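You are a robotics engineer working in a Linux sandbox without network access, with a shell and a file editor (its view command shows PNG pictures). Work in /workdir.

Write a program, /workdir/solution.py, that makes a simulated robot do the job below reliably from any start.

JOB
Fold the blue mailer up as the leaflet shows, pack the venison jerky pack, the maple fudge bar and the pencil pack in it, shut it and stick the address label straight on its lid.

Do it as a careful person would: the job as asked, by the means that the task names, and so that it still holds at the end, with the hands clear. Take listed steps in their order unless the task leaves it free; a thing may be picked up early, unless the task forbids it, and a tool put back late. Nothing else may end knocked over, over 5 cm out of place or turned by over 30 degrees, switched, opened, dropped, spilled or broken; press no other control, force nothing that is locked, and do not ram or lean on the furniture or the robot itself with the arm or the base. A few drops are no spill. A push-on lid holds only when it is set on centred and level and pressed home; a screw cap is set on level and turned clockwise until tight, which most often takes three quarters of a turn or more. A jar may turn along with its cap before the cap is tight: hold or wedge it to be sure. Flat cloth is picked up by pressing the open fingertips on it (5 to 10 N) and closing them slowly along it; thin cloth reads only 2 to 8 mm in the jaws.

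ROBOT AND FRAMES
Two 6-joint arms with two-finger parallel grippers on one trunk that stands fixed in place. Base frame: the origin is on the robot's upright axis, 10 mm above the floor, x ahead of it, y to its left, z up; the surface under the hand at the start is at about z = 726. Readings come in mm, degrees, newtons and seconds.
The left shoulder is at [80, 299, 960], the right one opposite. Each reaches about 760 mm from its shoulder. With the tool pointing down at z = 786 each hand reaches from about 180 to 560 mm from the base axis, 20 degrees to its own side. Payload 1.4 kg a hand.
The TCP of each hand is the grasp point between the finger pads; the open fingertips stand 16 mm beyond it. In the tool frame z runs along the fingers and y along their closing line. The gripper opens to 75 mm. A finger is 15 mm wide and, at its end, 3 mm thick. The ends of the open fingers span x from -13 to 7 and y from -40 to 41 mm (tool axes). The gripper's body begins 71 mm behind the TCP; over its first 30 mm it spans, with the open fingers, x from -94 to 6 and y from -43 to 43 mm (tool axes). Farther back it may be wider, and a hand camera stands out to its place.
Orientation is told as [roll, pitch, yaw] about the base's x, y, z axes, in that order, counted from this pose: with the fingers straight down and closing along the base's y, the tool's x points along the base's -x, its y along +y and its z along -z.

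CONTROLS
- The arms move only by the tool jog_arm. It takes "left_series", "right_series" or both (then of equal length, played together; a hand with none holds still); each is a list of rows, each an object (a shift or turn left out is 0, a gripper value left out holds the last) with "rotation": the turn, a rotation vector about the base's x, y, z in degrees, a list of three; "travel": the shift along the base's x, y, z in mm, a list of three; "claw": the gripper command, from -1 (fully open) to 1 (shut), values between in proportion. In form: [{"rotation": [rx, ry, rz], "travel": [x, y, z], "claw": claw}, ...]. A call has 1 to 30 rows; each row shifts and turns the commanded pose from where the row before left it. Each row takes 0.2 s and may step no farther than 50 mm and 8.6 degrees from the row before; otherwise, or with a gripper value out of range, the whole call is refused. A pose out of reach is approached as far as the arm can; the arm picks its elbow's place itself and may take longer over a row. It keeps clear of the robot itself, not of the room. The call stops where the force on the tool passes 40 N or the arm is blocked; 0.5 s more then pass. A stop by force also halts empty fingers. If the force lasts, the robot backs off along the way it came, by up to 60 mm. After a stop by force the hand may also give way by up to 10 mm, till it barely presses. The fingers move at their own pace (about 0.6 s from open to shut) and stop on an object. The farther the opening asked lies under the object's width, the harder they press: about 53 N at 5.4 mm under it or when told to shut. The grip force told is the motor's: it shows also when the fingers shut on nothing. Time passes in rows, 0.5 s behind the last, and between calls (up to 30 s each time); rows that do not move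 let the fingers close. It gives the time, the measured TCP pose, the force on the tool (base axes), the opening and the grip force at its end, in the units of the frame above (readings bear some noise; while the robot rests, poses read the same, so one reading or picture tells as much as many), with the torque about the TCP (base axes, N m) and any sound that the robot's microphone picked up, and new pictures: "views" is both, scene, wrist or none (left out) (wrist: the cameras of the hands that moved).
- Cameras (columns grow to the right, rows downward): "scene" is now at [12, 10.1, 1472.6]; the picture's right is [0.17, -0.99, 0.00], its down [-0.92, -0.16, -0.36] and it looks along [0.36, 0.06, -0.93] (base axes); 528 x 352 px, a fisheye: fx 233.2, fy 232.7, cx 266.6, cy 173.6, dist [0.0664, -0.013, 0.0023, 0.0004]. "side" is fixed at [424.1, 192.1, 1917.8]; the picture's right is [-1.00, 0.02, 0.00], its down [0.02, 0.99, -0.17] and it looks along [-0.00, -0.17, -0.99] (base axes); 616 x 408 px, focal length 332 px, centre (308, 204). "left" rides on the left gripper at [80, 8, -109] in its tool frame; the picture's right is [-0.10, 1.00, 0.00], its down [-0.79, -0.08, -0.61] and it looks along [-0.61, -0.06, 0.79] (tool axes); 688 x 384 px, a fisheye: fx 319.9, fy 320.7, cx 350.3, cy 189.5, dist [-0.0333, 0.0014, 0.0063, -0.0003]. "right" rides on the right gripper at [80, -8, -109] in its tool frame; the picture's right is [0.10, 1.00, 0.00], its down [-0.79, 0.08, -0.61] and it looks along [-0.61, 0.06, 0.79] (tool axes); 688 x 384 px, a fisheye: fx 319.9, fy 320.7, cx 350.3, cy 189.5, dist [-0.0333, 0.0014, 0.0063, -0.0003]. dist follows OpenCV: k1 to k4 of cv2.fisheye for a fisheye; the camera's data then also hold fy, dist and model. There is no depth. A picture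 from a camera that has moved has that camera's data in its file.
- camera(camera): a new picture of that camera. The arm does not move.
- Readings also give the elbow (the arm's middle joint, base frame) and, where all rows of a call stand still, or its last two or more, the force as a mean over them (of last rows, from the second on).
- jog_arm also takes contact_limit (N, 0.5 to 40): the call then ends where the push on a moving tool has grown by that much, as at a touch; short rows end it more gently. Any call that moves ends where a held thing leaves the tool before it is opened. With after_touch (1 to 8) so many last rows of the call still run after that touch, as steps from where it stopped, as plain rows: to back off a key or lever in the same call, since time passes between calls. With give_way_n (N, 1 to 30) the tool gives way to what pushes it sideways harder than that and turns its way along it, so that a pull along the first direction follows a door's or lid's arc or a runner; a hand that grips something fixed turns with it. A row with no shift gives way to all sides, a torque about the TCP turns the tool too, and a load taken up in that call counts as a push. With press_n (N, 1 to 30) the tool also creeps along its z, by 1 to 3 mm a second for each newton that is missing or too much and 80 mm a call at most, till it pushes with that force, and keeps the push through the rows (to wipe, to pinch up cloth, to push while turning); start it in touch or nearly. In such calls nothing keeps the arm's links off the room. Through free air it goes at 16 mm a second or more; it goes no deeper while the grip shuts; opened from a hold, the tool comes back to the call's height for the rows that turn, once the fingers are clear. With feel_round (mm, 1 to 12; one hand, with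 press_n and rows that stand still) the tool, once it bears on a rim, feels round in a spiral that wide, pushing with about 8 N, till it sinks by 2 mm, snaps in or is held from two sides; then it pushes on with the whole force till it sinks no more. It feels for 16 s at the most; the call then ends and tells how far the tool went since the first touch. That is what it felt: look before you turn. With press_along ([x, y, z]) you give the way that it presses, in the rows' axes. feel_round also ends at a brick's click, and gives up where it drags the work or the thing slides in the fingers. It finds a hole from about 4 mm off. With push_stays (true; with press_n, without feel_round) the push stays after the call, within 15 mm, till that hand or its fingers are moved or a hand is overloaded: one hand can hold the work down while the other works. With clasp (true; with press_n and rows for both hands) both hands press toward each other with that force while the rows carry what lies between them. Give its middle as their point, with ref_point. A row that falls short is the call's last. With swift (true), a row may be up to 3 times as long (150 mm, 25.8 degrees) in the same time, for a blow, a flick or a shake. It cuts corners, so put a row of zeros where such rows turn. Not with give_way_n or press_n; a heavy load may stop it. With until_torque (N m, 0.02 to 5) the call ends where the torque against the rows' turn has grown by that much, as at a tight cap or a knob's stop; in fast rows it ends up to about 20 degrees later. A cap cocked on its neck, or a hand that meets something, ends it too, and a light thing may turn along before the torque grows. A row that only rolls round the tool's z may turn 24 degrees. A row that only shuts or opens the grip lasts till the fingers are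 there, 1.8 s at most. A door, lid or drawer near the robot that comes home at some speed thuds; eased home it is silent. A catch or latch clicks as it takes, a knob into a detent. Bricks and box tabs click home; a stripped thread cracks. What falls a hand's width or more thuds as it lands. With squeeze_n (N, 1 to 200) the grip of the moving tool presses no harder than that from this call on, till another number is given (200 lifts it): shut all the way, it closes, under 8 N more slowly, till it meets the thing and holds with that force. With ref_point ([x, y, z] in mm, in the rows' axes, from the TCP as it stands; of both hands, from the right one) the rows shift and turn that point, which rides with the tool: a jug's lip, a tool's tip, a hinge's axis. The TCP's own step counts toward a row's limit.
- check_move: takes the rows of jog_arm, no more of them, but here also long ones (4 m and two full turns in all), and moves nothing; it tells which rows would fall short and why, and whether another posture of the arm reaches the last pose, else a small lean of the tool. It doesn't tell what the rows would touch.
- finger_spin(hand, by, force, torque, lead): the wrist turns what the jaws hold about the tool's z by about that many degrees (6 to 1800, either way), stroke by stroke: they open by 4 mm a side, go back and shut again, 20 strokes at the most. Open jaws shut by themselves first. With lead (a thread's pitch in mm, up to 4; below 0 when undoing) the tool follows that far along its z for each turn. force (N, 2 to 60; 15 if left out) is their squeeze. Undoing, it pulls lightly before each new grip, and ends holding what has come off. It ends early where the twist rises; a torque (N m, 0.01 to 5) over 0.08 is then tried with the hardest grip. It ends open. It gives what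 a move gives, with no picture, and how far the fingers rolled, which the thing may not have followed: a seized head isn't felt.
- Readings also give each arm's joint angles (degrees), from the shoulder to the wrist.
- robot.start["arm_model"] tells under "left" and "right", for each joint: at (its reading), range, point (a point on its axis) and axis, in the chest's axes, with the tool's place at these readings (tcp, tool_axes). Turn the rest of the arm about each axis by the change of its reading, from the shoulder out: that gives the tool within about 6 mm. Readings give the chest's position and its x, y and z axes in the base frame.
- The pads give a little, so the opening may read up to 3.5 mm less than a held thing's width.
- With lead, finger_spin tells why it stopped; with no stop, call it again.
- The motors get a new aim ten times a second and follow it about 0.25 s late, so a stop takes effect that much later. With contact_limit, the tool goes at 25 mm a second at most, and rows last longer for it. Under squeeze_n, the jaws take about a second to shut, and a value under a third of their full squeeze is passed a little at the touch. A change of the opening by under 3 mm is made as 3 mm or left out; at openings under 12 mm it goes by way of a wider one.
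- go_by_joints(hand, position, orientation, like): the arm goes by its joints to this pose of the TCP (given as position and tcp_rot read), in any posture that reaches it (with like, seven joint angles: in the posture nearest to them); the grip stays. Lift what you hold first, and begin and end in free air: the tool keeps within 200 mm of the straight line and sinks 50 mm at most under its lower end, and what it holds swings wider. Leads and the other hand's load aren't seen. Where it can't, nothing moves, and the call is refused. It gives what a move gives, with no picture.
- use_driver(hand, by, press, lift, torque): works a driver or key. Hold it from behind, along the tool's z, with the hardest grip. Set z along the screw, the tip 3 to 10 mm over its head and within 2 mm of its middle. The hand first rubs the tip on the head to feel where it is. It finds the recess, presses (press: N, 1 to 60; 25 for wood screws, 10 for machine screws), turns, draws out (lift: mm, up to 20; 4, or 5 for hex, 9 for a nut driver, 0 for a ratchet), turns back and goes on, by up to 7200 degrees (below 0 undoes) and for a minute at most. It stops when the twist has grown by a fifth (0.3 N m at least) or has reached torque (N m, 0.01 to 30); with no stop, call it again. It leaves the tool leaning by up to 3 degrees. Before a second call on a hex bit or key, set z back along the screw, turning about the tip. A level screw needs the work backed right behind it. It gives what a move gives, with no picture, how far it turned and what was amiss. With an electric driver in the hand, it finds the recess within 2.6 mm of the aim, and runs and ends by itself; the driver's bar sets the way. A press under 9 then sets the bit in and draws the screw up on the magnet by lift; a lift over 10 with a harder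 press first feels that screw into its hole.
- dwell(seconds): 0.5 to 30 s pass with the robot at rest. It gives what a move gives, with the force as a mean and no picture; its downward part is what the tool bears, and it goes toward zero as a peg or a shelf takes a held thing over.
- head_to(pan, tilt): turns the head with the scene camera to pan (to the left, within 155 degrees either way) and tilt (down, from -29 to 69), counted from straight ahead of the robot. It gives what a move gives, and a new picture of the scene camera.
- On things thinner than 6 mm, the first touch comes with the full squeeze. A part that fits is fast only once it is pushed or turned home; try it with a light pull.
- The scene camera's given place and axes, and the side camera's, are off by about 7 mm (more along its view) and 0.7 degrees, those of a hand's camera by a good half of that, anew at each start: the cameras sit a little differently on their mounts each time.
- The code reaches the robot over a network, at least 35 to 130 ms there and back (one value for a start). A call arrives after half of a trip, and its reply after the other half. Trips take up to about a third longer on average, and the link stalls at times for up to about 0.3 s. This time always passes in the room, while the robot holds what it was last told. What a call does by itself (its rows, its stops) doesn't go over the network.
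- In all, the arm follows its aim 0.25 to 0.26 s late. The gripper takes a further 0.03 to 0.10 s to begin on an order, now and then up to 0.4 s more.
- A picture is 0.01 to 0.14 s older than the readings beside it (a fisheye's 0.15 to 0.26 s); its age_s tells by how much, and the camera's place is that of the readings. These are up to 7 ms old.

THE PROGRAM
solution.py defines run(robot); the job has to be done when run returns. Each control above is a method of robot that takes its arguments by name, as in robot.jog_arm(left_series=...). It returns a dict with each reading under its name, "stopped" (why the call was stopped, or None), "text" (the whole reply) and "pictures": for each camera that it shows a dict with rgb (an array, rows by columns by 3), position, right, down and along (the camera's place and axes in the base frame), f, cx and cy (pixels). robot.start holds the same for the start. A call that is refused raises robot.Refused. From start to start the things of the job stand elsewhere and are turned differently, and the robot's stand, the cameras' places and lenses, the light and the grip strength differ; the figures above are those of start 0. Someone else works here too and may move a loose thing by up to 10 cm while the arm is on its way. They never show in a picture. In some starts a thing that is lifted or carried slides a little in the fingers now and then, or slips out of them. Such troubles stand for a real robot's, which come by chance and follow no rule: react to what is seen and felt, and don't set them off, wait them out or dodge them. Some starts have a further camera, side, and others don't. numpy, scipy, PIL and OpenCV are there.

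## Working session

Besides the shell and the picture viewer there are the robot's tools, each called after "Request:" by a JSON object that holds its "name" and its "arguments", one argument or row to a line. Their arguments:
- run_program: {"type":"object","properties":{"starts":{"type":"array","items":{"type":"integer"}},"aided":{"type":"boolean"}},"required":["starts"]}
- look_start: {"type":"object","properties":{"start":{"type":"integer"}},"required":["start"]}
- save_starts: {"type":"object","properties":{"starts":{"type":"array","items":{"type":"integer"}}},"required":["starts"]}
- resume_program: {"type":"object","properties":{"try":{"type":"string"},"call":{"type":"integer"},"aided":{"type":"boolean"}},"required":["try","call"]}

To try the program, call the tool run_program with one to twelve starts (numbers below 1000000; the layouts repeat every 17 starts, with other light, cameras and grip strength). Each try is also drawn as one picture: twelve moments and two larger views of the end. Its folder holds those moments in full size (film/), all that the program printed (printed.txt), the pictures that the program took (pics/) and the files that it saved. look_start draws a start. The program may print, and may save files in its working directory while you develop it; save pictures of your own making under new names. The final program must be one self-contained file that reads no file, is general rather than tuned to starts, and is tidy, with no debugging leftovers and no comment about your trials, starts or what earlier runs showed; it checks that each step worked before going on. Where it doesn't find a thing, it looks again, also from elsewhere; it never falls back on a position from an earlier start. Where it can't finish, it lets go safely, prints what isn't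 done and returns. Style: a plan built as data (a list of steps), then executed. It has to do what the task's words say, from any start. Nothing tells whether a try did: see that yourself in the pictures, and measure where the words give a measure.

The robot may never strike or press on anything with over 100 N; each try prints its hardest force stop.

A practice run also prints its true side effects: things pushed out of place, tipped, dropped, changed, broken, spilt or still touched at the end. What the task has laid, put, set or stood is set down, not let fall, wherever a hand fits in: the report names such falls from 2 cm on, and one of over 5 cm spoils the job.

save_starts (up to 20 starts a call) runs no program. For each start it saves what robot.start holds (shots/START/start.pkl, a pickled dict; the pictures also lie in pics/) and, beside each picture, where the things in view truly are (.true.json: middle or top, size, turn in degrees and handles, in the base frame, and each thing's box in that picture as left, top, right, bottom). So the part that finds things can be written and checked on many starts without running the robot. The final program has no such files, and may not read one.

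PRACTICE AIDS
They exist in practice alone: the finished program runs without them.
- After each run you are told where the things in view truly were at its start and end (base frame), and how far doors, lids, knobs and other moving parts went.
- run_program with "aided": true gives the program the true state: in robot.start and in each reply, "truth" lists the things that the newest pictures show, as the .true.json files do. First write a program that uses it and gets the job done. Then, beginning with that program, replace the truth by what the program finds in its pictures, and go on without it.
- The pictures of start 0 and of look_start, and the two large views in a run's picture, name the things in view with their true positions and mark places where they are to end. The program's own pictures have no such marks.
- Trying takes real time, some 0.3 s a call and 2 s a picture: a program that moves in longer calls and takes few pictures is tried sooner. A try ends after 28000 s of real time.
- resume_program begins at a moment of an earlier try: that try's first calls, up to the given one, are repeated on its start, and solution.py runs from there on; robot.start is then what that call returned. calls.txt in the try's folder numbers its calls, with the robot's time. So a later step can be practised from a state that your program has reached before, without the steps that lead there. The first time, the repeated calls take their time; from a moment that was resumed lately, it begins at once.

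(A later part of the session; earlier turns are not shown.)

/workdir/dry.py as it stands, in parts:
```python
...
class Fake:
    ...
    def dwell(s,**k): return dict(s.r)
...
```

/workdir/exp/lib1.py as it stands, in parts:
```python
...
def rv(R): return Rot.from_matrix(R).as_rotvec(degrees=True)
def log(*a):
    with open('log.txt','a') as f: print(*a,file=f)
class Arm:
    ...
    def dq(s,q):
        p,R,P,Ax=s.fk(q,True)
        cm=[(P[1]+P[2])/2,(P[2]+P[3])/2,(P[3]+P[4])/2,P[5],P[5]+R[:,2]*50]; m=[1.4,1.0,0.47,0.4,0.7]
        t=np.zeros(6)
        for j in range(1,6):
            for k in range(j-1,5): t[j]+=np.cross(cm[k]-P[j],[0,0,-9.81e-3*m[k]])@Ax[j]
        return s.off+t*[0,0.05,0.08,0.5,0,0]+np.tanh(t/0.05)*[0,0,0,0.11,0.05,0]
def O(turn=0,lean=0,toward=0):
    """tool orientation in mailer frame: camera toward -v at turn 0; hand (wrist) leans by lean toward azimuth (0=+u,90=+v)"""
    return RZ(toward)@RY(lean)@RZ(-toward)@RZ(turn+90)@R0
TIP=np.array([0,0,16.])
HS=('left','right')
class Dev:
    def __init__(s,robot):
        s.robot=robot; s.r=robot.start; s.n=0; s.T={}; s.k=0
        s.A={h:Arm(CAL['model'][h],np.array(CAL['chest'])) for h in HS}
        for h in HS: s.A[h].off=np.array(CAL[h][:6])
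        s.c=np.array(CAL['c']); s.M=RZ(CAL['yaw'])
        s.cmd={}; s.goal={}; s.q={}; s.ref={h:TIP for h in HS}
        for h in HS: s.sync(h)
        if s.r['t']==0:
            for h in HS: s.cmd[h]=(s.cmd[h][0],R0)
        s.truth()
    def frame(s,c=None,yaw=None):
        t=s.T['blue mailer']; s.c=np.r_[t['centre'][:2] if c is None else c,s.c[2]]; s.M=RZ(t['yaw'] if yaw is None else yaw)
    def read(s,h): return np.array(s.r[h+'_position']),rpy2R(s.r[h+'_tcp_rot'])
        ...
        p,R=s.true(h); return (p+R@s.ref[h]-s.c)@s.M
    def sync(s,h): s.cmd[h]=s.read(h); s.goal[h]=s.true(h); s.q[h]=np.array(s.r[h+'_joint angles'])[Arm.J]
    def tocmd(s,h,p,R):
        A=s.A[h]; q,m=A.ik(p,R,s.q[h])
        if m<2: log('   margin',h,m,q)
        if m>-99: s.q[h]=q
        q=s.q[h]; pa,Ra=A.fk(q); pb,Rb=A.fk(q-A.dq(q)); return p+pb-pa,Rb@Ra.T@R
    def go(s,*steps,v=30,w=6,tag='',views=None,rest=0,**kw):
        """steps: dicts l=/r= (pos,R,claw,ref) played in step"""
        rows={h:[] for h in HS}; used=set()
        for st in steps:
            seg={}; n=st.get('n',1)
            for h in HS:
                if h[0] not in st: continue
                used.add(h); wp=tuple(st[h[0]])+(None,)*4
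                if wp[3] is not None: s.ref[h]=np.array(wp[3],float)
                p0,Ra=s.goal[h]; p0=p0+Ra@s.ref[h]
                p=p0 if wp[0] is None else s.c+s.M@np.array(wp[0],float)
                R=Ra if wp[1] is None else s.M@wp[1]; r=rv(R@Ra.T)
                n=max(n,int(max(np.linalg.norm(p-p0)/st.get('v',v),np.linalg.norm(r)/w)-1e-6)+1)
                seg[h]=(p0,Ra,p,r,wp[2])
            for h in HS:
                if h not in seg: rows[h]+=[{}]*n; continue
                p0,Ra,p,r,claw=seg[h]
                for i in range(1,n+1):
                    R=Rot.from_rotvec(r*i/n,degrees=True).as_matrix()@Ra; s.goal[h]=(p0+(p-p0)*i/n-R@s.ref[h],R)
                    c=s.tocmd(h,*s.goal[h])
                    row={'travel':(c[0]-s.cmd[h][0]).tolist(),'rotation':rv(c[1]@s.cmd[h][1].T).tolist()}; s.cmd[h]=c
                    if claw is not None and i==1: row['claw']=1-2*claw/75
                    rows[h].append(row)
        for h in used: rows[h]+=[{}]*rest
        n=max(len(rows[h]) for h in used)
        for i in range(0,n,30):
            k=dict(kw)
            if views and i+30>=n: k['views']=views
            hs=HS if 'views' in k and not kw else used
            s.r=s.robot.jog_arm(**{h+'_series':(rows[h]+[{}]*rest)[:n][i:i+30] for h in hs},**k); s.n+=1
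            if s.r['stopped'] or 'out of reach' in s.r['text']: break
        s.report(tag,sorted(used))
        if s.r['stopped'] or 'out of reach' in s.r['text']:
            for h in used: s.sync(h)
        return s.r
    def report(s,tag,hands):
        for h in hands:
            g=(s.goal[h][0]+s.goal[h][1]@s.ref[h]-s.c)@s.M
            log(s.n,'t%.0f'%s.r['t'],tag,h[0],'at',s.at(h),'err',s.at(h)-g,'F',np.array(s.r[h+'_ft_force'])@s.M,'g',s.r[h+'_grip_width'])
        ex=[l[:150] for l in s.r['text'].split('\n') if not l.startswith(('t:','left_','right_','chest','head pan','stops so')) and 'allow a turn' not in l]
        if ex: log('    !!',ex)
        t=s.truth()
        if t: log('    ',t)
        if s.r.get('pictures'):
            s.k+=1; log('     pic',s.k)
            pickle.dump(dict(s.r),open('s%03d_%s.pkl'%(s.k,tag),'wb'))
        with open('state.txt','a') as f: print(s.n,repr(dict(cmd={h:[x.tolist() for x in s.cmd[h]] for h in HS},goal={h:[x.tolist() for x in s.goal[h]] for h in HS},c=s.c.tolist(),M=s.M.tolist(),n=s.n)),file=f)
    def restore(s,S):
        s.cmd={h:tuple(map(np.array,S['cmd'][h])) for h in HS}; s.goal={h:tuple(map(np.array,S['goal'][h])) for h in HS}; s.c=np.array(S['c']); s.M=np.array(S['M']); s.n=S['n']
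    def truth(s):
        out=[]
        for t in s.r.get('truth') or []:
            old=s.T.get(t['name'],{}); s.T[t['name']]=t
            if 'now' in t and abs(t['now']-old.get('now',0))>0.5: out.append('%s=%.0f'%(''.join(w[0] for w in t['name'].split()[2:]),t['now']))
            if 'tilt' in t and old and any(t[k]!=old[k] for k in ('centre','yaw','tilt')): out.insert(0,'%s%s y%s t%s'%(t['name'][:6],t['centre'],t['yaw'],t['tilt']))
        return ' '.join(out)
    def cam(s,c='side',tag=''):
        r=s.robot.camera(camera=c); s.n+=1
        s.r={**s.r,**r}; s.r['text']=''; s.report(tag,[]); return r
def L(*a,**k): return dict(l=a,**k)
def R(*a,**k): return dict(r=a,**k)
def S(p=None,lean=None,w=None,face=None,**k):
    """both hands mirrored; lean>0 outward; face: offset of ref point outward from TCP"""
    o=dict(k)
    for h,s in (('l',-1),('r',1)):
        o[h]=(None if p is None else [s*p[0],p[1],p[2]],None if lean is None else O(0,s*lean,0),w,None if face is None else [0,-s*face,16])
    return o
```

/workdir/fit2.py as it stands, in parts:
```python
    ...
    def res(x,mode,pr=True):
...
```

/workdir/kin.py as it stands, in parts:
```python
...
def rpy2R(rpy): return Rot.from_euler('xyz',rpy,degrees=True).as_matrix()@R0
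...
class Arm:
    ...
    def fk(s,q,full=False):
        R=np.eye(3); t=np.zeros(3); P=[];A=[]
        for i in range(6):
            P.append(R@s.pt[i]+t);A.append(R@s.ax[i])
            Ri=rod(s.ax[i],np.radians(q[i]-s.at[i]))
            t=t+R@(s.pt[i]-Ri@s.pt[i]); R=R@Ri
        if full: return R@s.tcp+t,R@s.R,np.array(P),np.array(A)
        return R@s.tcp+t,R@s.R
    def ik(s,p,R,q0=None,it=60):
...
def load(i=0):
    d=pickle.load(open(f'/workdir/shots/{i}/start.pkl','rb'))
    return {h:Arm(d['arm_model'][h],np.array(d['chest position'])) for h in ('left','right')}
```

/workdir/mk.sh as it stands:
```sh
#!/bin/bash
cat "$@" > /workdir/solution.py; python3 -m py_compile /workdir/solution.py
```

Request:
{"name": "run_program", "arguments": {
  "starts": [11],
  "aided": true
}}

```text
start 11: the program ran to its end; ended at 22 s after 13 calls; force stops 0; side effects: none; picture: runs/015_start11/film.png
truly, at the start (base frame, mm): blue mailer middle [352.0, -4.0, 727.0], turned -89.0 degrees; venison jerky pack middle [437.0, 415.0, 738.0], turned -109.0 degrees; blue mailer inside top [356.0, -4.0, 729.0], turned -89.0 degrees; maple fudge bar middle [512.0, 386.0, 738.0], turned -111.0 degrees; pencil pack middle [586.0, 357.0, 738.0], turned -113.0 degrees; address label middle [381.0, -385.0, 801.0], turned -88.0 degrees; blue mailer front wall middle [256.0, -6.0, 727.0], turned to 0.0 degrees (shut 90.0, open 0.0); blue mailer right front ear middle [260.0, -127.0, 727.0], turned to -0.0 degrees (shut 90.0, open 0.0); blue mailer left front ear middle [255.0, 116.0, 727.0], turned to -0.0 degrees (shut 90.0, open 0.0); blue mailer right outer wall middle [354.0, -139.0, 727.0], turned to -0.0 degrees (shut 90.0, open 0.0); blue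 mailer left outer wall middle [349.0, 131.0, 727.0], turned to -0.0 degrees (shut 90.0, open 0.0); blue mailer right wall top middle [355.0, -179.0, 727.0], turned to 0.0 degrees (shut 90.0, open 0.0); blue mailer back wall middle [447.0, -2.0, 727.0], turned to -0.0 degrees (shut 90.0, open 0.0); blue mailer right back ear middle [448.0, -123.0, 727.0], turned to 0.0 degrees (shut 90.0, open 0.0); blue mailer left wall top middle [348.0, 171.0, 727.0], turned to 0.0 degrees (shut 90.0, open 0.0); blue mailer right inner wall middle [356.0, -218.0, 727.0], turned to 0.0 degrees (shut 90.0, open 0.0)
truly, at the end (base frame, mm): blue mailer middle [341.0, -5.0, 727.0], turned -89.0 degrees; venison jerky pack middle [437.0, 415.0, 738.0], turned -109.0 degrees; blue mailer inside top [345.0, -5.0, 729.0], turned -89.0 degrees; maple fudge bar middle [512.0, 386.0, 738.0], turned -111.0 degrees; pencil pack middle [586.0, 357.0, 738.0], turned -113.0 degrees; address label middle [381.0, -385.0, 801.0], turned -88.0 degrees; blue mailer right front ear middle [249.0, -129.0, 727.0], turned to 0.7 degrees (shut 90.0, open 0.0); blue mailer left front ear middle [244.0, 114.0, 728.0], turned to 1.6 degrees (shut 90.0, open 0.0); blue mailer left outer wall middle [337.0, 130.0, 727.0], turned to 0.0 degrees (shut 90.0, open 0.0); blue mailer right outer wall middle [344.0, -140.0, 727.0], turned to 0.2 degrees (shut 90.0, open 0.0); blue mailer left wall top middle [336.0, 169.0, 727.0], turned to 0.0 degrees (shut 90.0, open 0.0); blue mailer right wall top middle [345.0, -180.0, 727.0], turned to 0.1 degrees (shut 90.0, open 0.0); blue mailer left inner wall middle [335.0, 209.0, 727.0], turned to 0.0 degrees (shut 90.0, open 0.0); blue mailer right inner wall middle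 [346.0, -219.0, 728.0], turned to 0.1 degrees (shut 90.0, open 0.0); blue mailer front wall middle [245.0, -8.0, 727.0], turned to 0.0 degrees (shut 90.0, open 0.0); blue mailer left back ear middle [432.0, 118.0, 727.0], turned to 0.6 degrees (shut 90.0, open 0.0)
truly, parts that move: blue mailer front wall turns from 90 (shut) to 0 (open) degrees: 0 at the start, 0 to 0 on the way, 0 at the end; blue mailer right front ear turns from 90 (shut) to 0 (open) degrees: -0 at the start, -0 to 14.8 on the way, 0.7 at the end; blue mailer left front ear turns from 90 (shut) to 0 (open) degrees: -0 at the start, -0 to 15.4 on the way, 1.6 at the end; blue mailer right outer wall turns from 90 (shut) to 0 (open) degrees: -0 at the start, -0 to 0.2 on the way, 0.2 at the end; blue mailer left outer wall turns from 90 (shut) to 0 (open) degrees: -0 at the start, -0 to -0 on the way, 0 at the end; blue mailer right wall top turns from 90 (shut) to 0 (open) degrees: 0 at the start, 0 to 0.1 on the way, 0.1 at the end; blue mailer back wall turns from 90 (shut) to 0 (open) degrees: -0 at the start, -0 to -0 on the way, -0 at the end; blue mailer right back ear turns from 90 (shut) to 0 (open) degrees: 0 at the start, 0 to 0 on the way, -0 at the end
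```

```bash
cd /workdir && cat runs/015*/log.txt | cut -c1-200
```

```text
1 t4 a l at [-159.3  -89.    60.5] err [-3.3 -1.   0.5] F [-3.  -2.2  1.3] g 50.1
1 t4 a r at [155.6 -87.   61.2] err [-0.4  1.   1.2] F [-0.8  0.   1.6] g 50.1
2 t6 down l at [-156.2  -87.5    0.8] err [-1.2  0.5  0.3] F [-1.9  0.8  2.8] g 50.1
2 t6 down r at [155.  -87.4   0.6] err [-0.   0.6  0.1] F [-0.6  0.   1.1] g 50.1
3 t7 push l at [-147.6  -88.9    1.1] err [-6.6 -0.9 -0.4] F [-3.4 -1.5  1.4] g 50.1
3 t7 push r at [147.2 -88.5   0.5] err [ 6.2 -0.5 -1. ] F [ 4.  -1.7  1. ] g 50.1
     blue m[351.0, -4.0, 727.0] y-89.0 t0
4 t8 up30 l at [-145.   -90.8   28. ] err [-10.2  -2.8   3.5] F [-5.3 -1.7  1. ] g 50.1
4 t8 up30 r at [144.6 -90.7  27.2] err [ 9.8 -2.7  2.7] F [ 3.4 -2.6  0.6] g 50.1
     blue m[348.0, -4.0, 737.0] y-89.0 t2 rfe=15 lfe=15
     pic 1
5 t10 rel l at [-157.   -88.4   60.2] err [-1.  -0.4  0.2] F [ 1.6  2.6 -1.7] g 50.1
5 t10 rel r at [156.8 -87.9  59.3] err [ 0.8  0.1 -0.7] F [-2.3  1.8 -2.7] g 50.1
     blue m[348.0, -4.0, 727.0] y-89.0 t0 rfe=1 lfe=0
     pic 2
6 t11 down l at [-156.8  -88.4    1.4] err [-1.8 -0.4  0.9] F [0.4 0.6 1. ] g 50.1
6 t11 down r at [154.6 -87.4   1.7] err [-0.4  0.6  1.2] F [1.2 1.  1.5] g 50.1
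7 t13 push l at [-148.9  -90.     1.8] err [-7.9 -2.   0.3] F [-3.4 -1.9  0.8] g 50.1
7 t13 push r at [145.8 -89.9   1.6] err [ 4.8 -1.9  0.1] F [ 3.5 -0.9 -0.6] g 50.1
     blue m[345.0, -3.0, 727.0] y-89.0 t0
8 t14 up45 l at [-148.3  -90.3   21.6] err [-20.7  -2.3 -12.4] F [ 2.1  2.2 -1.9] g 50.1
8 t14 up45 r at [146.5 -90.   21.4] err [ 19.   -2.  -12.6] F [-1.9  1.8 -0.6] g 50.1
    !! ['stopped in row 5 (left hand): the arm was blocked (hand on something outside); the commanded pose is now the measured one']
     blue m[344.0, -4.0, 727.0] y-89.0 t0
     pic 3
9 t16 rel l at [-153.4  -87.9   60.4] err [2.6 0.1 0.4] F [ 1.8  3.  -1. ] g 50.1
9 t16 rel r at [154.5 -88.2  59.8] err [-1.5 -0.2 -0.2] F [-1.6  3.  -1.6] g 50.1
     lbe=1
     pic 4
10 t18 down l at [-153.4  -87.6    1.9] err [1.6 0.4 1.4] F [-0.7 -0.9  1.3] g 50.1
10 t18 down r at [154.3 -88.6   2. ] err [-0.7 -0.6  1.5] F [-0.1 -2.   2.1] g 50.1
11 t19 push l at [-146.9  -90.1    1.4] err [-5.9 -2.1 -0.1] F [-4.9 -1.3  0.5] g 50.1
11 t19 push r at [147.2 -90.4   2.7] err [ 6.2 -2.4  1.2] F [ 4.3 -1.3  1.5] g 50.1
     blue m[341.0, -5.0, 727.0] y-89.0 t0 rfe=0
12 t20 up60 l at [-135.1  -87.4   19.3] err [-17.1   0.6 -22.1] F [ 1.5  1.  -1.6] g 50.1
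12 t20 up60 r at [135.4 -88.1  20.3] err [ 17.4  -0.1 -21. ] F [-2.   1.2 -2.6] g 50.1
    !! ['stopped in row 5 (left hand): the arm was blocked (arm near the other arm); the commanded pose is now the measured one']
     lfe=2
     pic 5
13 t22 rel l at [-156.   -87.8   60.6] err [0.  0.2 0.6] F [ 2.1  3.5 -1.9] g 50.1
13 t22 rel r at [156.7 -87.7  60.7] err [0.7 0.3 0.7] F [-1.8  2.8 -0.7] g 50.1
     pic 6
```

```bash
cd /workdir && python3 show.py 015 2 0.8 1:lr 3:lr
```

```text
(no output)
```

View /workdir/v/a.png

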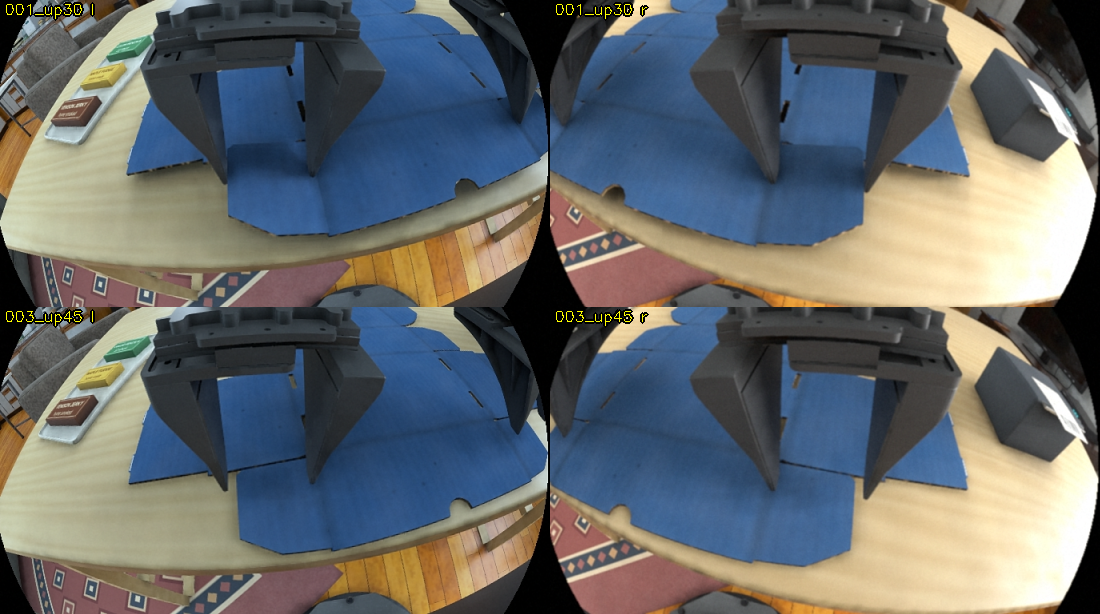

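```bash
cd /workdir && cat > exp/e3.py <<'EOF'
def run(robot):
    d=Dev(robot); V=-88; W=72; IN=[0,W/2,16]
    def P(a,r,n=0):
        a=np.radians(a); return [95+r*np.cos(a)+n*np.sin(a),V,1.5+r*np.sin(a)-n*np.cos(a)]
    d.go(R([83,V,60],O(0,1.5,0),W,IN),tag='a')
    d.go(R([83,V,10]),R([83,V,-7],v=4),R(),tag='down')
    d.go(R([80,V,-7],None,0,n=3),R(n=5),squeeze_n=8,tag='close',views='wrist')
    d.go(R([80,V,-8],O(0,-30,0)),tag='r30',views='wrist')
    d.go(R([80,V,-14],O(0,-58,0)),tag='r58',views='wrist')
    d.go(R(None,None,75,n=3),R([60,V,60]),R([100,V,80],O()),tag='rel',views='wrist',squeeze_n=200)
    if d.T['blue mailer right front ear']['now']<8 and d.r['t']!=7: return
    d.frame()
    d.go(dict(r=([165,V,60],O(0,30,0),0,TIP),l=([-20,-30,60],O(0,20,180),0)),dict(r=([160,V,5],),l=([-20,-30,10],)),L([-20,-30,-8],v=5),R([148,V,5],v=5),tag='under',views='wrist')
    for A in (70,90,110,130):
        d.go(*[R(P(a,46,3)) for a in range(10,A+1,10)],rest=2,tag='to%d'%A,views='wrist')
        d.go(*[R(P(a,46,3)) for a in range(A-10,9,-10)],rest=2,tag='rel',views='wrist')
    robot.dwell(seconds=30)
    d.go(R(),tag='wait',views='wrist')
    d.go(*[R(P(a,46,3)) for a in range(10,A+1,10)],rest=2,tag='to%d'%A,views='wrist')
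    robot.dwell(seconds=30)
    d.go(R(),tag='wait',views='wrist')
    d.go(*[R(P(a,46,3)) for a in range(A-10,9,-10)],rest=2,tag='rel',views='wrist')
EOF
./mk.sh exp/cal11.py exp/lib1.py exp/e3.py && python3 dry.py 11
```

```text
   margin right -7.36142884973431 [ 55.   76.3  60.6  95.4 120.   68.9] 5 t5 r58 r at [ 79.8 -88.2 -14
   margin right -1.835646540620587 [ 53.7  55.4  74.6  89.8 116.1  62.2] 6 t6 rel r at [100.  -88.2  80
```

Request:
{"name": "run_program", "arguments": {
  "starts": [11],
  "aided": true
}}

```text
start 11: the program ran to its end; ended at 112 s after 21 calls; force stops 1, the hardest at 46 N; side effects: camp box is still touched; picture: runs/016_start11/film.png
truly, at the start (base frame, mm): blue mailer middle [352.0, -4.0, 727.0], turned -89.0 degrees; venison jerky pack middle [437.0, 415.0, 738.0], turned -109.0 degrees; blue mailer inside top [356.0, -4.0, 729.0], turned -89.0 degrees; maple fudge bar middle [512.0, 386.0, 738.0], turned -111.0 degrees; pencil pack middle [586.0, 357.0, 738.0], turned -113.0 degrees; address label middle [381.0, -385.0, 801.0], turned -88.0 degrees; blue mailer front wall middle [256.0, -6.0, 727.0], turned to 0.0 degrees (shut 90.0, open 0.0); blue mailer right front ear middle [260.0, -127.0, 727.0], turned to -0.0 degrees (shut 90.0, open 0.0); blue mailer left front ear middle [255.0, 116.0, 727.0], turned to -0.0 degrees (shut 90.0, open 0.0); blue mailer right outer wall middle [354.0, -139.0, 727.0], turned to -0.0 degrees (shut 90.0, open 0.0); blue mailer left outer wall middle [349.0, 131.0, 727.0], turned to -0.0 degrees (shut 90.0, open 0.0); blue mailer right wall top middle [355.0, -179.0, 727.0], turned to 0.0 degrees (shut 90.0, open 0.0); blue mailer back wall middle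 [447.0, -2.0, 727.0], turned to -0.0 degrees (shut 90.0, open 0.0); blue mailer right back ear middle [448.0, -123.0, 727.0], turned to 0.0 degrees (shut 90.0, open 0.0); blue mailer left wall top middle [348.0, 171.0, 727.0], turned to 0.0 degrees (shut 90.0, open 0.0); blue mailer right inner wall middle [356.0, -218.0, 727.0], turned to 0.0 degrees (shut 90.0, open 0.0)
truly, at the end (base frame, mm): blue mailer middle [351.0, -3.0, 727.0], turned -89.0 degrees; venison jerky pack middle [437.0, 415.0, 738.0], turned -109.0 degrees; blue mailer inside top [355.0, -3.0, 729.0], turned -89.0 degrees; maple fudge bar middle [512.0, 386.0, 738.0], turned -111.0 degrees; pencil pack middle [586.0, 357.0, 738.0], turned -113.0 degrees; address label middle [381.0, -385.0, 801.0], turned -88.0 degrees; blue mailer right front ear middle [258.0, -107.0, 753.0], turned to 74.6 degrees (shut 90.0, open 0.0); blue mailer front wall middle [256.0, -5.0, 727.0], turned to 0.0 degrees (shut 90.0, open 0.0); blue mailer right outer wall middle [353.0, -138.0, 727.0], turned to -0.0 degrees (shut 90.0, open 0.0); blue mailer right wall top middle [354.0, -178.0, 727.0], turned to 0.0 degrees (shut 90.0, open 0.0); blue mailer right inner wall middle [355.0, -217.0, 727.0], turned to -0.0 degrees (shut 90.0, open 0.0); blue mailer left outer wall middle [349.0, 132.0, 727.0], turned to -0.0 degrees (shut 90.0, open 0.0); blue mailer left front ear middle [255.0, 117.0, 727.0], turned to 0.0 degrees (shut 90.0, open 0.0); blue mailer back wall middle [447.0, -2.0, 727.0], turned to -0.0 degrees (shut 90.0, open 0.0); blue mailer left wall top middle [348.0, 172.0, 727.0], turned to 0.0 degrees (shut 90.0, open 0.0); blue mailer left back ear middle [443.0, 120.0, 727.0], turned to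 0.0 degrees (shut 90.0, open 0.0)
truly, parts that move: blue mailer front wall turns from 90 (shut) to 0 (open) degrees: 0 at the start, 0 to 0.6 on the way, 0 at the end; blue mailer right front ear turns from 90 (shut) to 0 (open) degrees: -0 at the start, -0 to 126 on the way, 74.6 at the end; blue mailer left front ear turns from 90 (shut) to 0 (open) degrees: -0 at the start, -0 to -0 on the way, 0 at the end; blue mailer right outer wall turns from 90 (shut) to 0 (open) degrees: -0 at the start, -0 to -0 on the way, -0 at the end; blue mailer left outer wall turns from 90 (shut) to 0 (open) degrees: -0 at the start, -0 to -0 on the way, -0 at the end; blue mailer right wall top turns from 90 (shut) to 0 (open) degrees: 0 at the start, 0 to 0 on the way, 0 at the end; blue mailer back wall turns from 90 (shut) to 0 (open) degrees: -0 at the start, -0 to -0 on the way, -0 at the end; blue mailer right back ear turns from 90 (shut) to 0 (open) degrees: 0 at the start, 0 to 0 on the way, 0 at the end
```

```bash
cd /workdir && cat runs/016*/log.txt | grep -v pic | cut -c1-200
```

```text
1 t2 a r at [ 82.8 -88.1  60.1] err [-0.2 -0.1  0.1] F [-0.4 -0.4  2. ] g 72.0
2 t4 down r at [ 83.5 -91.1   1.7] err [ 0.5 -3.1  8.7] F [ 6.   2.4 28.3] g 71.4
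3 t7 close r at [ 81.  -91.4   1.7] err [ 1.  -3.4  8.7] F [ 6.2  2.2 28. ] g 64.5
     blue m[351.0, -4.0, 727.0] y-89.0 t0
4 t8 r30 r at [ 80.3 -90.2   0.8] err [ 0.3 -2.2  8.8] F [-3.6  2.2 16.5] g 61.2
     rfe=39
   margin right 1.6210474175448297 [ 54.   69.6  70.   86.4 118.6  65.2]
   margin right -7.36142884973431 [ 55.   76.3  60.6  95.4 120.   68.9]
5 t10 r58 r at [ 82.4 -90.   -1.2] err [ 2.4 -2.  12.8] F [-4.3  2.6 11.4] g 52.8
    !! ["right hand out of reach, approached as far as the arm can: row 2 (row 2: the arm would meet the robot's body; short by 4.0 mm and 6.0 degrees)"]
     blue m[351.0, -3.0, 727.0] y-89.0 t0 rfe=16
6 t13 rel r at [ 97.1 -83.8  71.4] err [-2.9  4.2 -8.6] F [-1.6  3.  -0.3] g 74.7
7 t19 under l at [-19.  -32.    4.8] err [ 1.  -2.  12.8] F [-2.4 -0.1  4.4] g 0.0
7 t19 under r at [153.8 -87.4   1.5] err [ 5.8  0.6 -3.5] F [-0.4 -1.1  0.8] g 0.0
    !! ['stopped in row 29 (right hand): the force on the tool passed its limit at 46 N (the readings are from after the stop); the commanded pose is now the m']
8 t22 to70 r at [116.8 -88.1  40.7] err [ 3.2 -0.1 -3. ] F [ 1.1 -0.6 -3.3] g 0.0
     rfe=64 fw=1
9 t24 rel r at [142.7 -87.2   5.3] err [ 1.9  0.8 -1.2] F [-0.8  0.5  1. ] g 0.0
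     rfe=31
10 t27 to90 r at [102.7 -88.1  43.7] err [ 4.7 -0.1 -3.8] F [ 0.8  1.1 -1.5] g 0.0
     rfe=82
11 t29 rel r at [142.2 -87.8   4.1] err [ 1.4  0.2 -2.4] F [-1.3 -0.4  1.5] g 0.0
     rfe=40
12 t32 to110 r at [ 85.3 -88.8  43.9] err [ 3.2 -0.8 -1.9] F [ 1.9 -1.1  1.4] g 0.0
     rfe=105
13 t36 rel r at [141.8 -87.5   5. ] err [ 1.   0.5 -1.6] F [-1.2 -1.5  2. ] g 0.0
     rfe=52
14 t39 to130 r at [ 71.4 -89.5  36.6] err [ 3.6 -1.5 -2.1] F [ 0.8 -2.1  2.1] g 0.0
     rfe=125
15 t42 rel r at [143.1 -87.1   5.3] err [ 2.3  0.9 -1.3] F [ 0.4 -1.1  2. ] g 0.0
     rfe=64
16 t74 wait r at [143.1 -87.1   5.3] err [ 2.3  0.9 -1.3] F [-1.  -0.6  2.2] g 0.0
17 t78 to130 r at [ 70.4 -88.6  37. ] err [ 2.7 -0.6 -1.6] F [ 2.5 -1.   1.6] g 0.0
     rfe=126
18 t109 wait r at [ 70.4 -88.6  37. ] err [ 2.7 -0.6 -1.6] F [ 2.7 -1.3  1.6] g 0.0
19 t112 rel r at [142.8 -86.3   3.8] err [ 2.   1.7 -2.7] F [ 0.5 -1.1  1.7] g 0.0
     rfe=75
```

```bash
cd /workdir && python3 - <<'EOF'
s=open('exp/lib1.py').read()
s=s.replace("    def cam(s,c=","    def dwell(s,t): s.robot.dwell(seconds=t); s.n+=1\n    def cam(s,c=")
s=s.replace("        s.truth()\n    def frame","        s.truth()\n        if s.r['t']>0: s.restore(STATE)\n    def frame")
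open('exp/lib1.py','w').write(s)
open('res.sh','w').write('''#!/bin/bash
# res.sh RUN CALL expfile
echo "STATE=$(grep "^$2 " /workdir/runs/$1*/state.txt | tail -1 | cut -d' ' -f2-)" > /workdir/exp/state.py
/workdir/mk.sh /workdir/exp/cal11.py /workdir/exp/state.py /workdir/exp/lib1.py $3
''')
EOF
chmod +x res.sh; cat > exp/e4.py <<'EOF'
def run(robot):
    d=Dev(robot); V=-88; d.n=21
    def P(a,r,n=0):
        a=np.radians(a); return [95+r*np.cos(a)+n*np.sin(a),V,1.5+r*np.sin(a)-n*np.cos(a)]
    d.go(L([-20,-30,20]),L([-85,-50,20]),L([-85,-50,-8],v=5))
    for A,T in ((150,0),(180,0),(180,3),(180,10),(180,30)):
        d.go(*[R(P(a,44,4),O(0,30-a*0.15,0)) for a in range(30,A+1,10)],rest=2,tag='to%d'%A,views='wrist')
        if T: d.dwell(T)
        d.go(*[R(P(a,44,4),O(0,30-a*0.15,0)) for a in range(A-10,29,-20)],rest=2,tag='rel',views='wrist')
EOF
./res.sh 016 19 exp/e4.py
```

```text
(no output)
```

Request:
{"name": "resume_program", "arguments": {
  "try": "016_start11",
  "call": 21,
  "aided": true
}}

```text
start 11: the program ran to its end; ended at 193 s after 14 calls; force stops 1, the hardest at 46 N; side effects: camp box is still touched; picture: runs/017_start11/film.png
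truly, at the start (base frame, mm): blue mailer middle [352.0, -4.0, 727.0], turned -89.0 degrees; venison jerky pack middle [437.0, 415.0, 738.0], turned -109.0 degrees; blue mailer inside top [356.0, -4.0, 729.0], turned -89.0 degrees; maple fudge bar middle [512.0, 386.0, 738.0], turned -111.0 degrees; pencil pack middle [586.0, 357.0, 738.0], turned -113.0 degrees; address label middle [381.0, -385.0, 801.0], turned -88.0 degrees; blue mailer front wall middle [256.0, -6.0, 727.0], turned to 0.0 degrees (shut 90.0, open 0.0); blue mailer right front ear middle [260.0, -127.0, 727.0], turned to -0.0 degrees (shut 90.0, open 0.0); blue mailer left front ear middle [255.0, 116.0, 727.0], turned to -0.0 degrees (shut 90.0, open 0.0); blue mailer right outer wall middle [354.0, -139.0, 727.0], turned to -0.0 degrees (shut 90.0, open 0.0); blue mailer left outer wall middle [349.0, 131.0, 727.0], turned to -0.0 degrees (shut 90.0, open 0.0); blue mailer right wall top middle [355.0, -179.0, 727.0], turned to 0.0 degrees (shut 90.0, open 0.0); blue mailer back wall middle [447.0, -2.0, 727.0], turned to -0.0 degrees (shut 90.0, open 0.0); blue mailer right back ear middle [448.0, -123.0, 727.0], turned to 0.0 degrees (shut 90.0, open 0.0); blue mailer left wall top middle [348.0, 171.0, 727.0], turned to 0.0 degrees (shut 90.0, open 0.0); blue mailer right inner wall middle [356.0, -218.0, 727.0], turned to 0.0 degrees (shut 90.0, open 0.0)
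truly, at the end (base frame, mm): blue mailer middle [350.0, -6.0, 727.0], turned -89.0 degrees; venison jerky pack middle [437.0, 415.0, 738.0], turned -109.0 degrees; blue mailer inside top [354.0, -6.0, 729.0], turned -89.0 degrees; maple fudge bar middle [512.0, 386.0, 738.0], turned -111.0 degrees; pencil pack middle [586.0, 357.0, 738.0], turned -113.0 degrees; address label middle [381.0, -385.0, 801.0], turned -88.0 degrees; blue mailer right front ear middle [258.0, -96.0, 753.0], turned to 103.8 degrees (shut 90.0, open 0.0); blue mailer left front ear middle [254.0, 114.0, 727.0], turned to 0.0 degrees (shut 90.0, open 0.0); blue mailer left outer wall middle [348.0, 129.0, 727.0], turned to 0.0 degrees (shut 90.0, open 0.0); blue mailer right outer wall middle [352.0, -141.0, 727.0], turned to 0.0 degrees (shut 90.0, open 0.0); blue mailer right wall top middle [353.0, -181.0, 727.0], turned to -0.0 degrees (shut 90.0, open 0.0); blue mailer left wall top middle [347.0, 169.0, 727.0], turned to -0.0 degrees (shut 90.0, open 0.0); blue mailer front wall middle [255.0, -7.0, 727.0], turned to 0.0 degrees (shut 90.0, open 0.0); blue mailer right inner wall middle [354.0, -220.0, 727.0], turned to -0.0 degrees (shut 90.0, open 0.0); blue mailer left inner wall middle [346.0, 208.0, 727.0], turned to -0.0 degrees (shut 90.0, open 0.0); blue mailer left back ear middle [442.0, 117.0, 727.0], turned to 0.0 degrees (shut 90.0, open 0.0)
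truly, parts that move: blue mailer front wall turns from 90 (shut) to 0 (open) degrees: 0 at the start, 0 to 0.6 on the way, 0 at the end; blue mailer right front ear turns from 90 (shut) to 0 (open) degrees: -0 at the start, -0 to 172 on the way, 103.8 at the end; blue mailer left front ear turns from 90 (shut) to 0 (open) degrees: -0 at the start, -0 to -0 on the way, 0 at the end; blue mailer right outer wall turns from 90 (shut) to 0 (open) degrees: -0 at the start, -0 to -0 on the way, 0 at the end; blue mailer left outer wall turns from 90 (shut) to 0 (open) degrees: -0 at the start, -0 to -0 on the way, 0 at the end; blue mailer right wall top turns from 90 (shut) to 0 (open) degrees: 0 at the start, 0 to 0 on the way, -0 at the end; blue mailer back wall turns from 90 (shut) to 0 (open) degrees: -0 at the start, -0 to -0 on the way, -0 at the end; blue mailer right back ear turns from 90 (shut) to 0 (open) degrees: 0 at the start, 0 to 0 on the way, 0 at the end
```

```bash
cd /workdir && cat runs/017*/log.txt | grep -v pic | cut -c1-200
```

```text
22 t115  l at [-87.  -54.2   0.1] err [-2.  -4.2  8.1] F [-12.8   3.1  32.4] g 0.0
23 t118 to150 r at [ 61.  -87.8  25.5] err [ 2.1  0.2 -1.5] F [ 3.  -1.8  1.7] g 0.0
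     rfe=148
24 t121 rel r at [133.4 -86.3  24.6] err [ 2.1  1.7 -2.1] F [ 0.6 -1.1  1.7] g 0.0
     blue m[351.0, -4.0, 727.0] y-89.0 t0 rfe=80
25 t125 to180 r at [ 54.  -87.6   8.5] err [3.  0.4 3. ] F [ 4.5  0.8 14.8] g 0.0
     rfe=172
26 t127 rel r at [135.4 -86.9  19.2] err [ 0.3  1.1 -0.8] F [ 0.3 -1.5  0.9] g 0.0
     rfe=91
27 t132 to180 r at [ 54.4 -87.4   8.7] err [3.4 0.6 3.2] F [ 3.8  0.  13.5] g 0.0
     rfe=172
29 t138 rel r at [136.6 -86.7  17.2] err [ 1.5  1.3 -2.8] F [0.  0.4 1.3] g 0.0
     rfe=101
30 t142 to180 r at [ 54.5 -87.    8.8] err [3.5 1.  3.3] F [ 2.4  2.2 18. ] g 0.0
     blue m[351.0, -5.0, 727.0] y-89.0 t0 rfe=172
32 t155 rel r at [137.3 -86.9  18.2] err [ 2.2  1.1 -1.8] F [ 0.4 -1.2  1.7] g 0.0
     blue m[350.0, -5.0, 727.0] y-89.0 t0 rfe=104
33 t159 to180 r at [ 53.8 -87.2   8.8] err [2.8 0.8 3.3] F [ 2.4  4.7 18.2] g 0.0
     rfe=172
35 t192 rel r at [135.5 -85.1  18.6] err [ 0.4  2.9 -1.4] F [-0.1  0.   1.5] g 0.0
     blue m[350.0, -6.0, 727.0] y-89.0 t0 rfe=104
```

```bash
cd /workdir
cat > fitk.py <<'EOF'
from kin import *
import glob,re
np.set_printoptions(precision=2,suppress=True,linewidth=200)
A=load(11); X=[];Y=[]
for run in sorted(glob.glob('runs/01[2-9]*')):
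    try: S={int(l.split(' ',1)[0]):eval(l.split(' ',1)[1]) for l in open(run+'/state.txt')}
    except Exception as e: continue
    n=0
    for l in open(run+'/log.txt'):
        m=re.match(r'(\d+) t',l)
        if m: n=int(m[1])
        if '!!' in l: break
        m=re.match(r'\s+pic (\d+)',l)
        if m:
            d=pickle.load(open(glob.glob(f'{run}/s{int(m[1]):03d}_*')[0],'rb'))
            for h in ('left','right'):
                q=np.array(d[h+'_joint angles'])[Arm.J]; p,R,P,Ax=A[h].fk(q,True)
                qc,_=A[h].ik(*map(np.array,S[n]['cmd'][h]),q); q,_=A[h].ik(np.array(d[h+'_position']),rpy2R(d[h+'_tcp_rot']),q)
                tau=np.cross(Ax,p-P)@d[h+'_ft_force']/1000+Ax@d[h+'_ft_torque']
                X.append(tau);Y.append(q-qc)
X=np.array(X);Y=np.array(Y)
for j in range(6):
    c=(X[:,j]@Y[:,j])/(X[:,j]@X[:,j]); print(j,'deg/Nm %.2f'%c,'K %.0f'%(57.3/c),'res deg %.2f'%np.std(Y[:,j]-c*X[:,j]),'tau max %.1f med %.2f'%(abs(X[:,j]).max(),np.median(abs(X[:,j]))))
EOF
python3 fitk.py
```

```text
0 deg/Nm 0.12 K 491 res deg 0.21 tau max 3.8 med 0.75
1 deg/Nm 0.13 K 433 res deg 0.61 tau max 9.0 med 2.93
2 deg/Nm 0.12 K 459 res deg 1.11 tau max 3.6 med 1.72
3 deg/Nm 1.39 K 41 res deg 1.50 tau max 1.7 med 0.69
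4 deg/Nm 2.40 K 24 res deg 0.62 tau max 0.9 med 0.15
5 deg/Nm 2.68 K 21 res deg 0.46 tau max 0.3 med 0.11
```

```bash
cd /workdir && python3 - <<'EOF'
s=open('exp/lib1.py').read()
s=s.replace("s.cmd={}; s.goal={}","s.F={h:np.zeros(3) for h in HS}; s.clean=True; s.cmd={}; s.goal={}")
s=s.replace("def sync(s,h): s.cmd","def sync(s,h): s.F[h]=np.zeros(3); s.cmd")
s=s.replace("q=s.q[h]; pa,Ra=A.fk(q); pb,Rb=A.fk(q-A.dq(q)); return","q=s.q[h]; pa,Ra,P,Ax=A.fk(q,True); tau=np.cross(Ax,pa+Ra@s.ref[h]-P)@s.F[h]/1000; pb,Rb=A.fk(q-A.dq(q)+np.degrees(tau/KJ)); return")
s=s.replace("HS=('left','right')","HS=('left','right')\nKJ=np.array([490,490,490,26,24,22.])")
s=s.replace("+(None,)*4","+(None,)*5")
s=s.replace("seg[h]=(p0,Ra,p,r,wp[2])","F=s.F[h] if wp[4] is None else s.M@np.array(wp[4],float); n=max(n,int(np.linalg.norm(F-s.F[h])/9+.99))\n                seg[h]=(p0,Ra,p,r,wp[2],s.F[h],F)")
s=s.replace("p0,Ra,p,r,claw=seg[h]","p0,Ra,p,r,claw,Fa,Fb=seg[h]")
s=s.replace("                    c=s.tocmd(h,*s.goal[h])","                    s.F[h]=Fa+(Fb-Fa)*i/n; c=s.tocmd(h,*s.goal[h])")
s=s.replace("            for h in used: s.sync(h)\n","            s.clean=False\n            if not kw.get('contact_limit'): s.cam('scene','stop'); raise SystemExit\n            for h in used: s.sync(h)\n")
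s=s.replace("n=s.n)),file=f)","n=s.n,F={h:s.F[h].tolist() for h in HS},ref={h:list(map(float,s.ref[h])) for h in HS},clean=s.clean,r={k:v for k,v in s.r.items() if k[:5] in ('left_','right')})),file=f)")
s=s.replace("s.n=S['n']","s.n=S['n']; s.F={h:np.array(S['F'][h]) for h in HS}; s.ref={h:np.array(S['ref'][h]) for h in HS}")
s=s.replace("s.k+=1; log('     pic',s.k)","s.k=s.n")
s=s.replace("raise SystemExit","raise Stop")
s=s.replace("class Dev:","class Stop(Exception): pass\ndef run(robot):\n    try: main(Dev(robot))\n    except Stop: pass\nclass Dev:")
s+='''
def M(*ds,**k):
    for x in ds: k.update(x)
    return k
Z0=[0,0,0]
def DN(n): return [0,0,-n]
def arc(H,e,n=(0,0,1)):
    H,e,n=map(np.array,(H,e,n))
    def P(a,r,o=0):
        a=np.radians(a); return H+e*(r*np.cos(a)+o*np.sin(a))+n*(r*np.sin(a)-o*np.cos(a))
    return P
'''
open('exp/lib1.py','w').write(s)
EOF
cat > exp/e5.py <<'EOF'
def front(d):
    U=55; P=arc([U,-59,1.5],[0,-1,0])
    d.go(M(R([U,-60,150],O(90,1.5,-90),75,[0,-37.5,16]),L([-85,45,80],O(0,25,180),0)),R([U,-61,10]),R([U,-61,3],v=4),R(None,None,None,None,DN(20)),R(),tag='down')
    d.go(R([U,-59,3],None,0,n=3),R(n=4),squeeze_n=10,tag='close',views='wrist')
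    d.go(R(None,O(90,33,90)),R(n=20),tag='r33',views='wrist')
    d.go(R(None,None,75,n=3),R(None,O(90,10,90),None,None,Z0),R([U,-65,60]),tag='rel',views='wrist',squeeze_n=200)
    d.frame()
    d.go(M(R([U,-140,60],O(90,15,-90),0,TIP),L([-85,45,10])),M(R([U,-140,8]),L([-85,45,3]),v=20),L(None,None,None,None,DN(25)),tag='under',views='wrist')
    d.go(R([U,-128,8],v=6),*[R(P(a,72.5,2)-[0,0,17],O(90,15-(a-20)*15/70,-90)) for a in range(30,91,10)],tag='90',views='wrist')
    d.go(*[R(P(a,56,3)) for a in range(100,151,10)],R(n=30),tag='150',views='wrist')
    d.go(*[R(P(a,56,3)) for a in range(140,79,-20)],R([U,-75,110]),tag='rel',views='wrist')
def main(d):
    d.go(S([130,0,60],0,0),S([130,0,10]),S([130,0,-1],v=5),S([130,30,-1],v=8),S([130,30,60]),tag='drag',views='wrist')
    d.frame()
    front(d)
EOF
./mk.sh exp/cal11.py exp/lib1.py exp/e5.py && python3 dry.py 11
```

```text
(no output)
```

Request:
{"name": "run_program", "arguments": {
  "starts": [11],
  "aided": true
}}

```text
start 11: the program ran to its end; ended at 29 s after 7 calls; force stops 0; side effects: none; picture: runs/018_start11/film.png
truly, at the start (base frame, mm): blue mailer middle [352.0, -4.0, 727.0], turned -89.0 degrees; venison jerky pack middle [437.0, 415.0, 738.0], turned -109.0 degrees; blue mailer inside top [356.0, -4.0, 729.0], turned -89.0 degrees; maple fudge bar middle [512.0, 386.0, 738.0], turned -111.0 degrees; pencil pack middle [586.0, 357.0, 738.0], turned -113.0 degrees; address label middle [381.0, -385.0, 801.0], turned -88.0 degrees; blue mailer front wall middle [256.0, -6.0, 727.0], turned to 0.0 degrees (shut 90.0, open 0.0); blue mailer right front ear middle [260.0, -127.0, 727.0], turned to -0.0 degrees (shut 90.0, open 0.0); blue mailer left front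 ear middle [255.0, 116.0, 727.0], turned to -0.0 degrees (shut 90.0, open 0.0); blue mailer right outer wall middle [354.0, -139.0, 727.0], turned to -0.0 degrees (shut 90.0, open 0.0); blue mailer left outer wall middle [349.0, 131.0, 727.0], turned to -0.0 degrees (shut 90.0, open 0.0); blue mailer right wall top middle [355.0, -179.0, 727.0], turned to 0.0 degrees (shut 90.0, open 0.0); blue mailer back wall middle [447.0, -2.0, 727.0], turned to -0.0 degrees (shut 90.0, open 0.0); blue mailer right back ear middle [448.0, -123.0, 727.0], turned to 0.0 degrees (shut 90.0, open 0.0); blue mailer left wall top middle [348.0, 171.0, 727.0], turned to 0.0 degrees (shut 90.0, open 0.0); blue mailer right inner wall middle [356.0, -218.0, 727.0], turned to 0.0 degrees (shut 90.0, open 0.0)
truly, at the end (base frame, mm): blue mailer middle [362.0, -3.0, 727.0], turned -89.0 degrees; venison jerky pack middle [437.0, 415.0, 738.0], turned -109.0 degrees; blue mailer inside top [366.0, -3.0, 729.0], turned -89.0 degrees; maple fudge bar middle [512.0, 386.0, 738.0], turned -111.0 degrees; pencil pack middle [586.0, 357.0, 738.0], turned -113.0 degrees; address label middle [381.0, -385.0, 801.0], turned -88.0 degrees; blue mailer left back ear middle [453.0, 120.0, 727.0], turned to 0.0 degrees (shut 90.0, open 0.0); blue mailer left outer wall middle [359.0, 132.0, 727.0], turned to -0.0 degrees (shut 90.0, open 0.0); blue mailer front wall middle [267.0, -5.0, 736.0], turned to 13.5 degrees (shut 90.0, open 0.0); blue mailer right front ear middle [271.0, -127.0, 735.0], turned to 0.0 degrees (shut 90.0, open 0.0); blue mailer left wall top middle [358.0, 171.0, 727.0], turned to 0.0 degrees (shut 90.0, open 0.0); blue mailer back wall middle [457.0, -1.0, 727.0], turned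 to -0.0 degrees (shut 90.0, open 0.0); blue mailer left inner wall middle [357.0, 211.0, 727.0], turned to 0.0 degrees (shut 90.0, open 0.0); blue mailer left front ear middle [266.0, 116.0, 735.0], turned to 0.0 degrees (shut 90.0, open 0.0); blue mailer left lid wing middle [548.0, 115.0, 727.0], turned to 0.0 degrees (shut 90.0, open 0.0); blue mailer right outer wall middle [364.0, -138.0, 727.0], turned to 0.0 degrees (shut 90.0, open 0.0)
truly, parts that move: blue mailer front wall turns from 90 (shut) to 0 (open) degrees: 0 at the start, 0 to 34.4 on the way, 13.5 at the end; blue mailer right front ear turns from 90 (shut) to 0 (open) degrees: -0 at the start, -0 to -0 on the way, 0 at the end; blue mailer left front ear turns from 90 (shut) to 0 (open) degrees: -0 at the start, -0 to -0 on the way, 0 at the end; blue mailer right outer wall turns from 90 (shut) to 0 (open) degrees: -0 at the start, -0 to -0 on the way, 0 at the end; blue mailer left outer wall turns from 90 (shut) to 0 (open) degrees: -0 at the start, -0 to -0 on the way, -0 at the end; blue mailer right wall top turns from 90 (shut) to 0 (open) degrees: 0 at the start, 0 to 0 on the way, 0 at the end; blue mailer back wall turns from 90 (shut) to 0 (open) degrees: -0 at the start, -0 to -0 on the way, -0 at the end; blue mailer right back ear turns from 90 (shut) to 0 (open) degrees: 0 at the start, 0 to 0 on the way, 0 at the end
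```

```bash
cd /workdir && cat runs/018*/log.txt | cut -c1-200
```

```text
1 t6 drag l at [-128.8   30.1   59.2] err [ 1.2  0.1 -0.8] F [-0.8  0.6 -1.9] g 0.0
1 t6 drag r at [128.4  28.9  58. ] err [-1.6 -1.1 -2. ] F [-0.4 -0.2 -1.7] g 0.0
     blue m[362.0, -3.0, 727.0] y-89.0 t0
2 t12 down l at [-85.6  45.   78.5] err [-0.6 -0.  -1.5] F [0.6 1.6 0.5] g 0.0
2 t12 down r at [ 55.  -62.1   2.6] err [-0.  -1.1 -0.4] F [-2.4 -1.3 16.7] g 75.0
3 t19 close r at [ 55.  -60.2   2.4] err [-0.  -1.2 -0.6] F [ 0.3 -2.6 17.9] g 69.6
4 t25 r33 r at [ 54.1 -57.    1.1] err [-0.9  2.  -1.9] F [-1.5 -0.9 13. ] g 69.3
     fw=34
5 t27 rel r at [ 54.8 -64.   56.2] err [-0.2  1.  -3.8] F [ 0.4  0.3 -2.5] g 75.0
     fw=14
6 t29 under l at [-85.2  46.   24.6] err [-0.2  1.  21.6] F [0.1 0.6 1.2] g 0.0
6 t29 under r at [  55.6 -125.2   61.7] err [ 0.6 14.8 53.7] F [-1.1  1.8 -0.8] g 0.0
    !! ["right hand out of reach, approached as far as the arm can: row 4 (row 4: the arm would meet the robot's body; short by 8.0 mm and 4.0 degrees)"]
    !! ['']
```

```bash
cd /workdir && cat > exp/e6.py <<'EOF'
def main(d):
    rb=d.robot; rng=np.random.default_rng(0); out=[]
    def probe(p,Rm,mv):
        Rw=d.M@Rm; c=d.cmd['right']
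        if d.A['right'].ik(np.array(p,float),Rw)[1]<3: return
        t=rb.check_move(right_series=[{'travel':(p-c[0]).tolist(),'rotation':rv(Rw@c[1].T).tolist()},{'travel':mv}])['text']
        out.append((p,Rw,mv,t,d.cmd['left']))
    def ro(): return O(rng.uniform(-60,165),rng.uniform(0,55),rng.uniform(0,360))
    d.go(M(L([-400,50,200],O()),R([250,80,200],O(45))))
    for i in range(260): probe(np.array([430,rng.uniform(-330,30),rng.uniform(730,900)]),ro(),[-400,0,0])
    for Rl in (O(),O(0,30,180),O(-90),O(-135,20,180)):
        d.go(L([-80,30,40],Rl))
        for i in range(70): probe(np.array([rng.uniform(300,480),-260,rng.uniform(730,900)]),ro(),[0,400,0])
    pickle.dump(out,open('probe.pkl','wb'))
EOF
./mk.sh exp/cal11.py exp/lib1.py exp/e6.py
```

```text
(no output)
```

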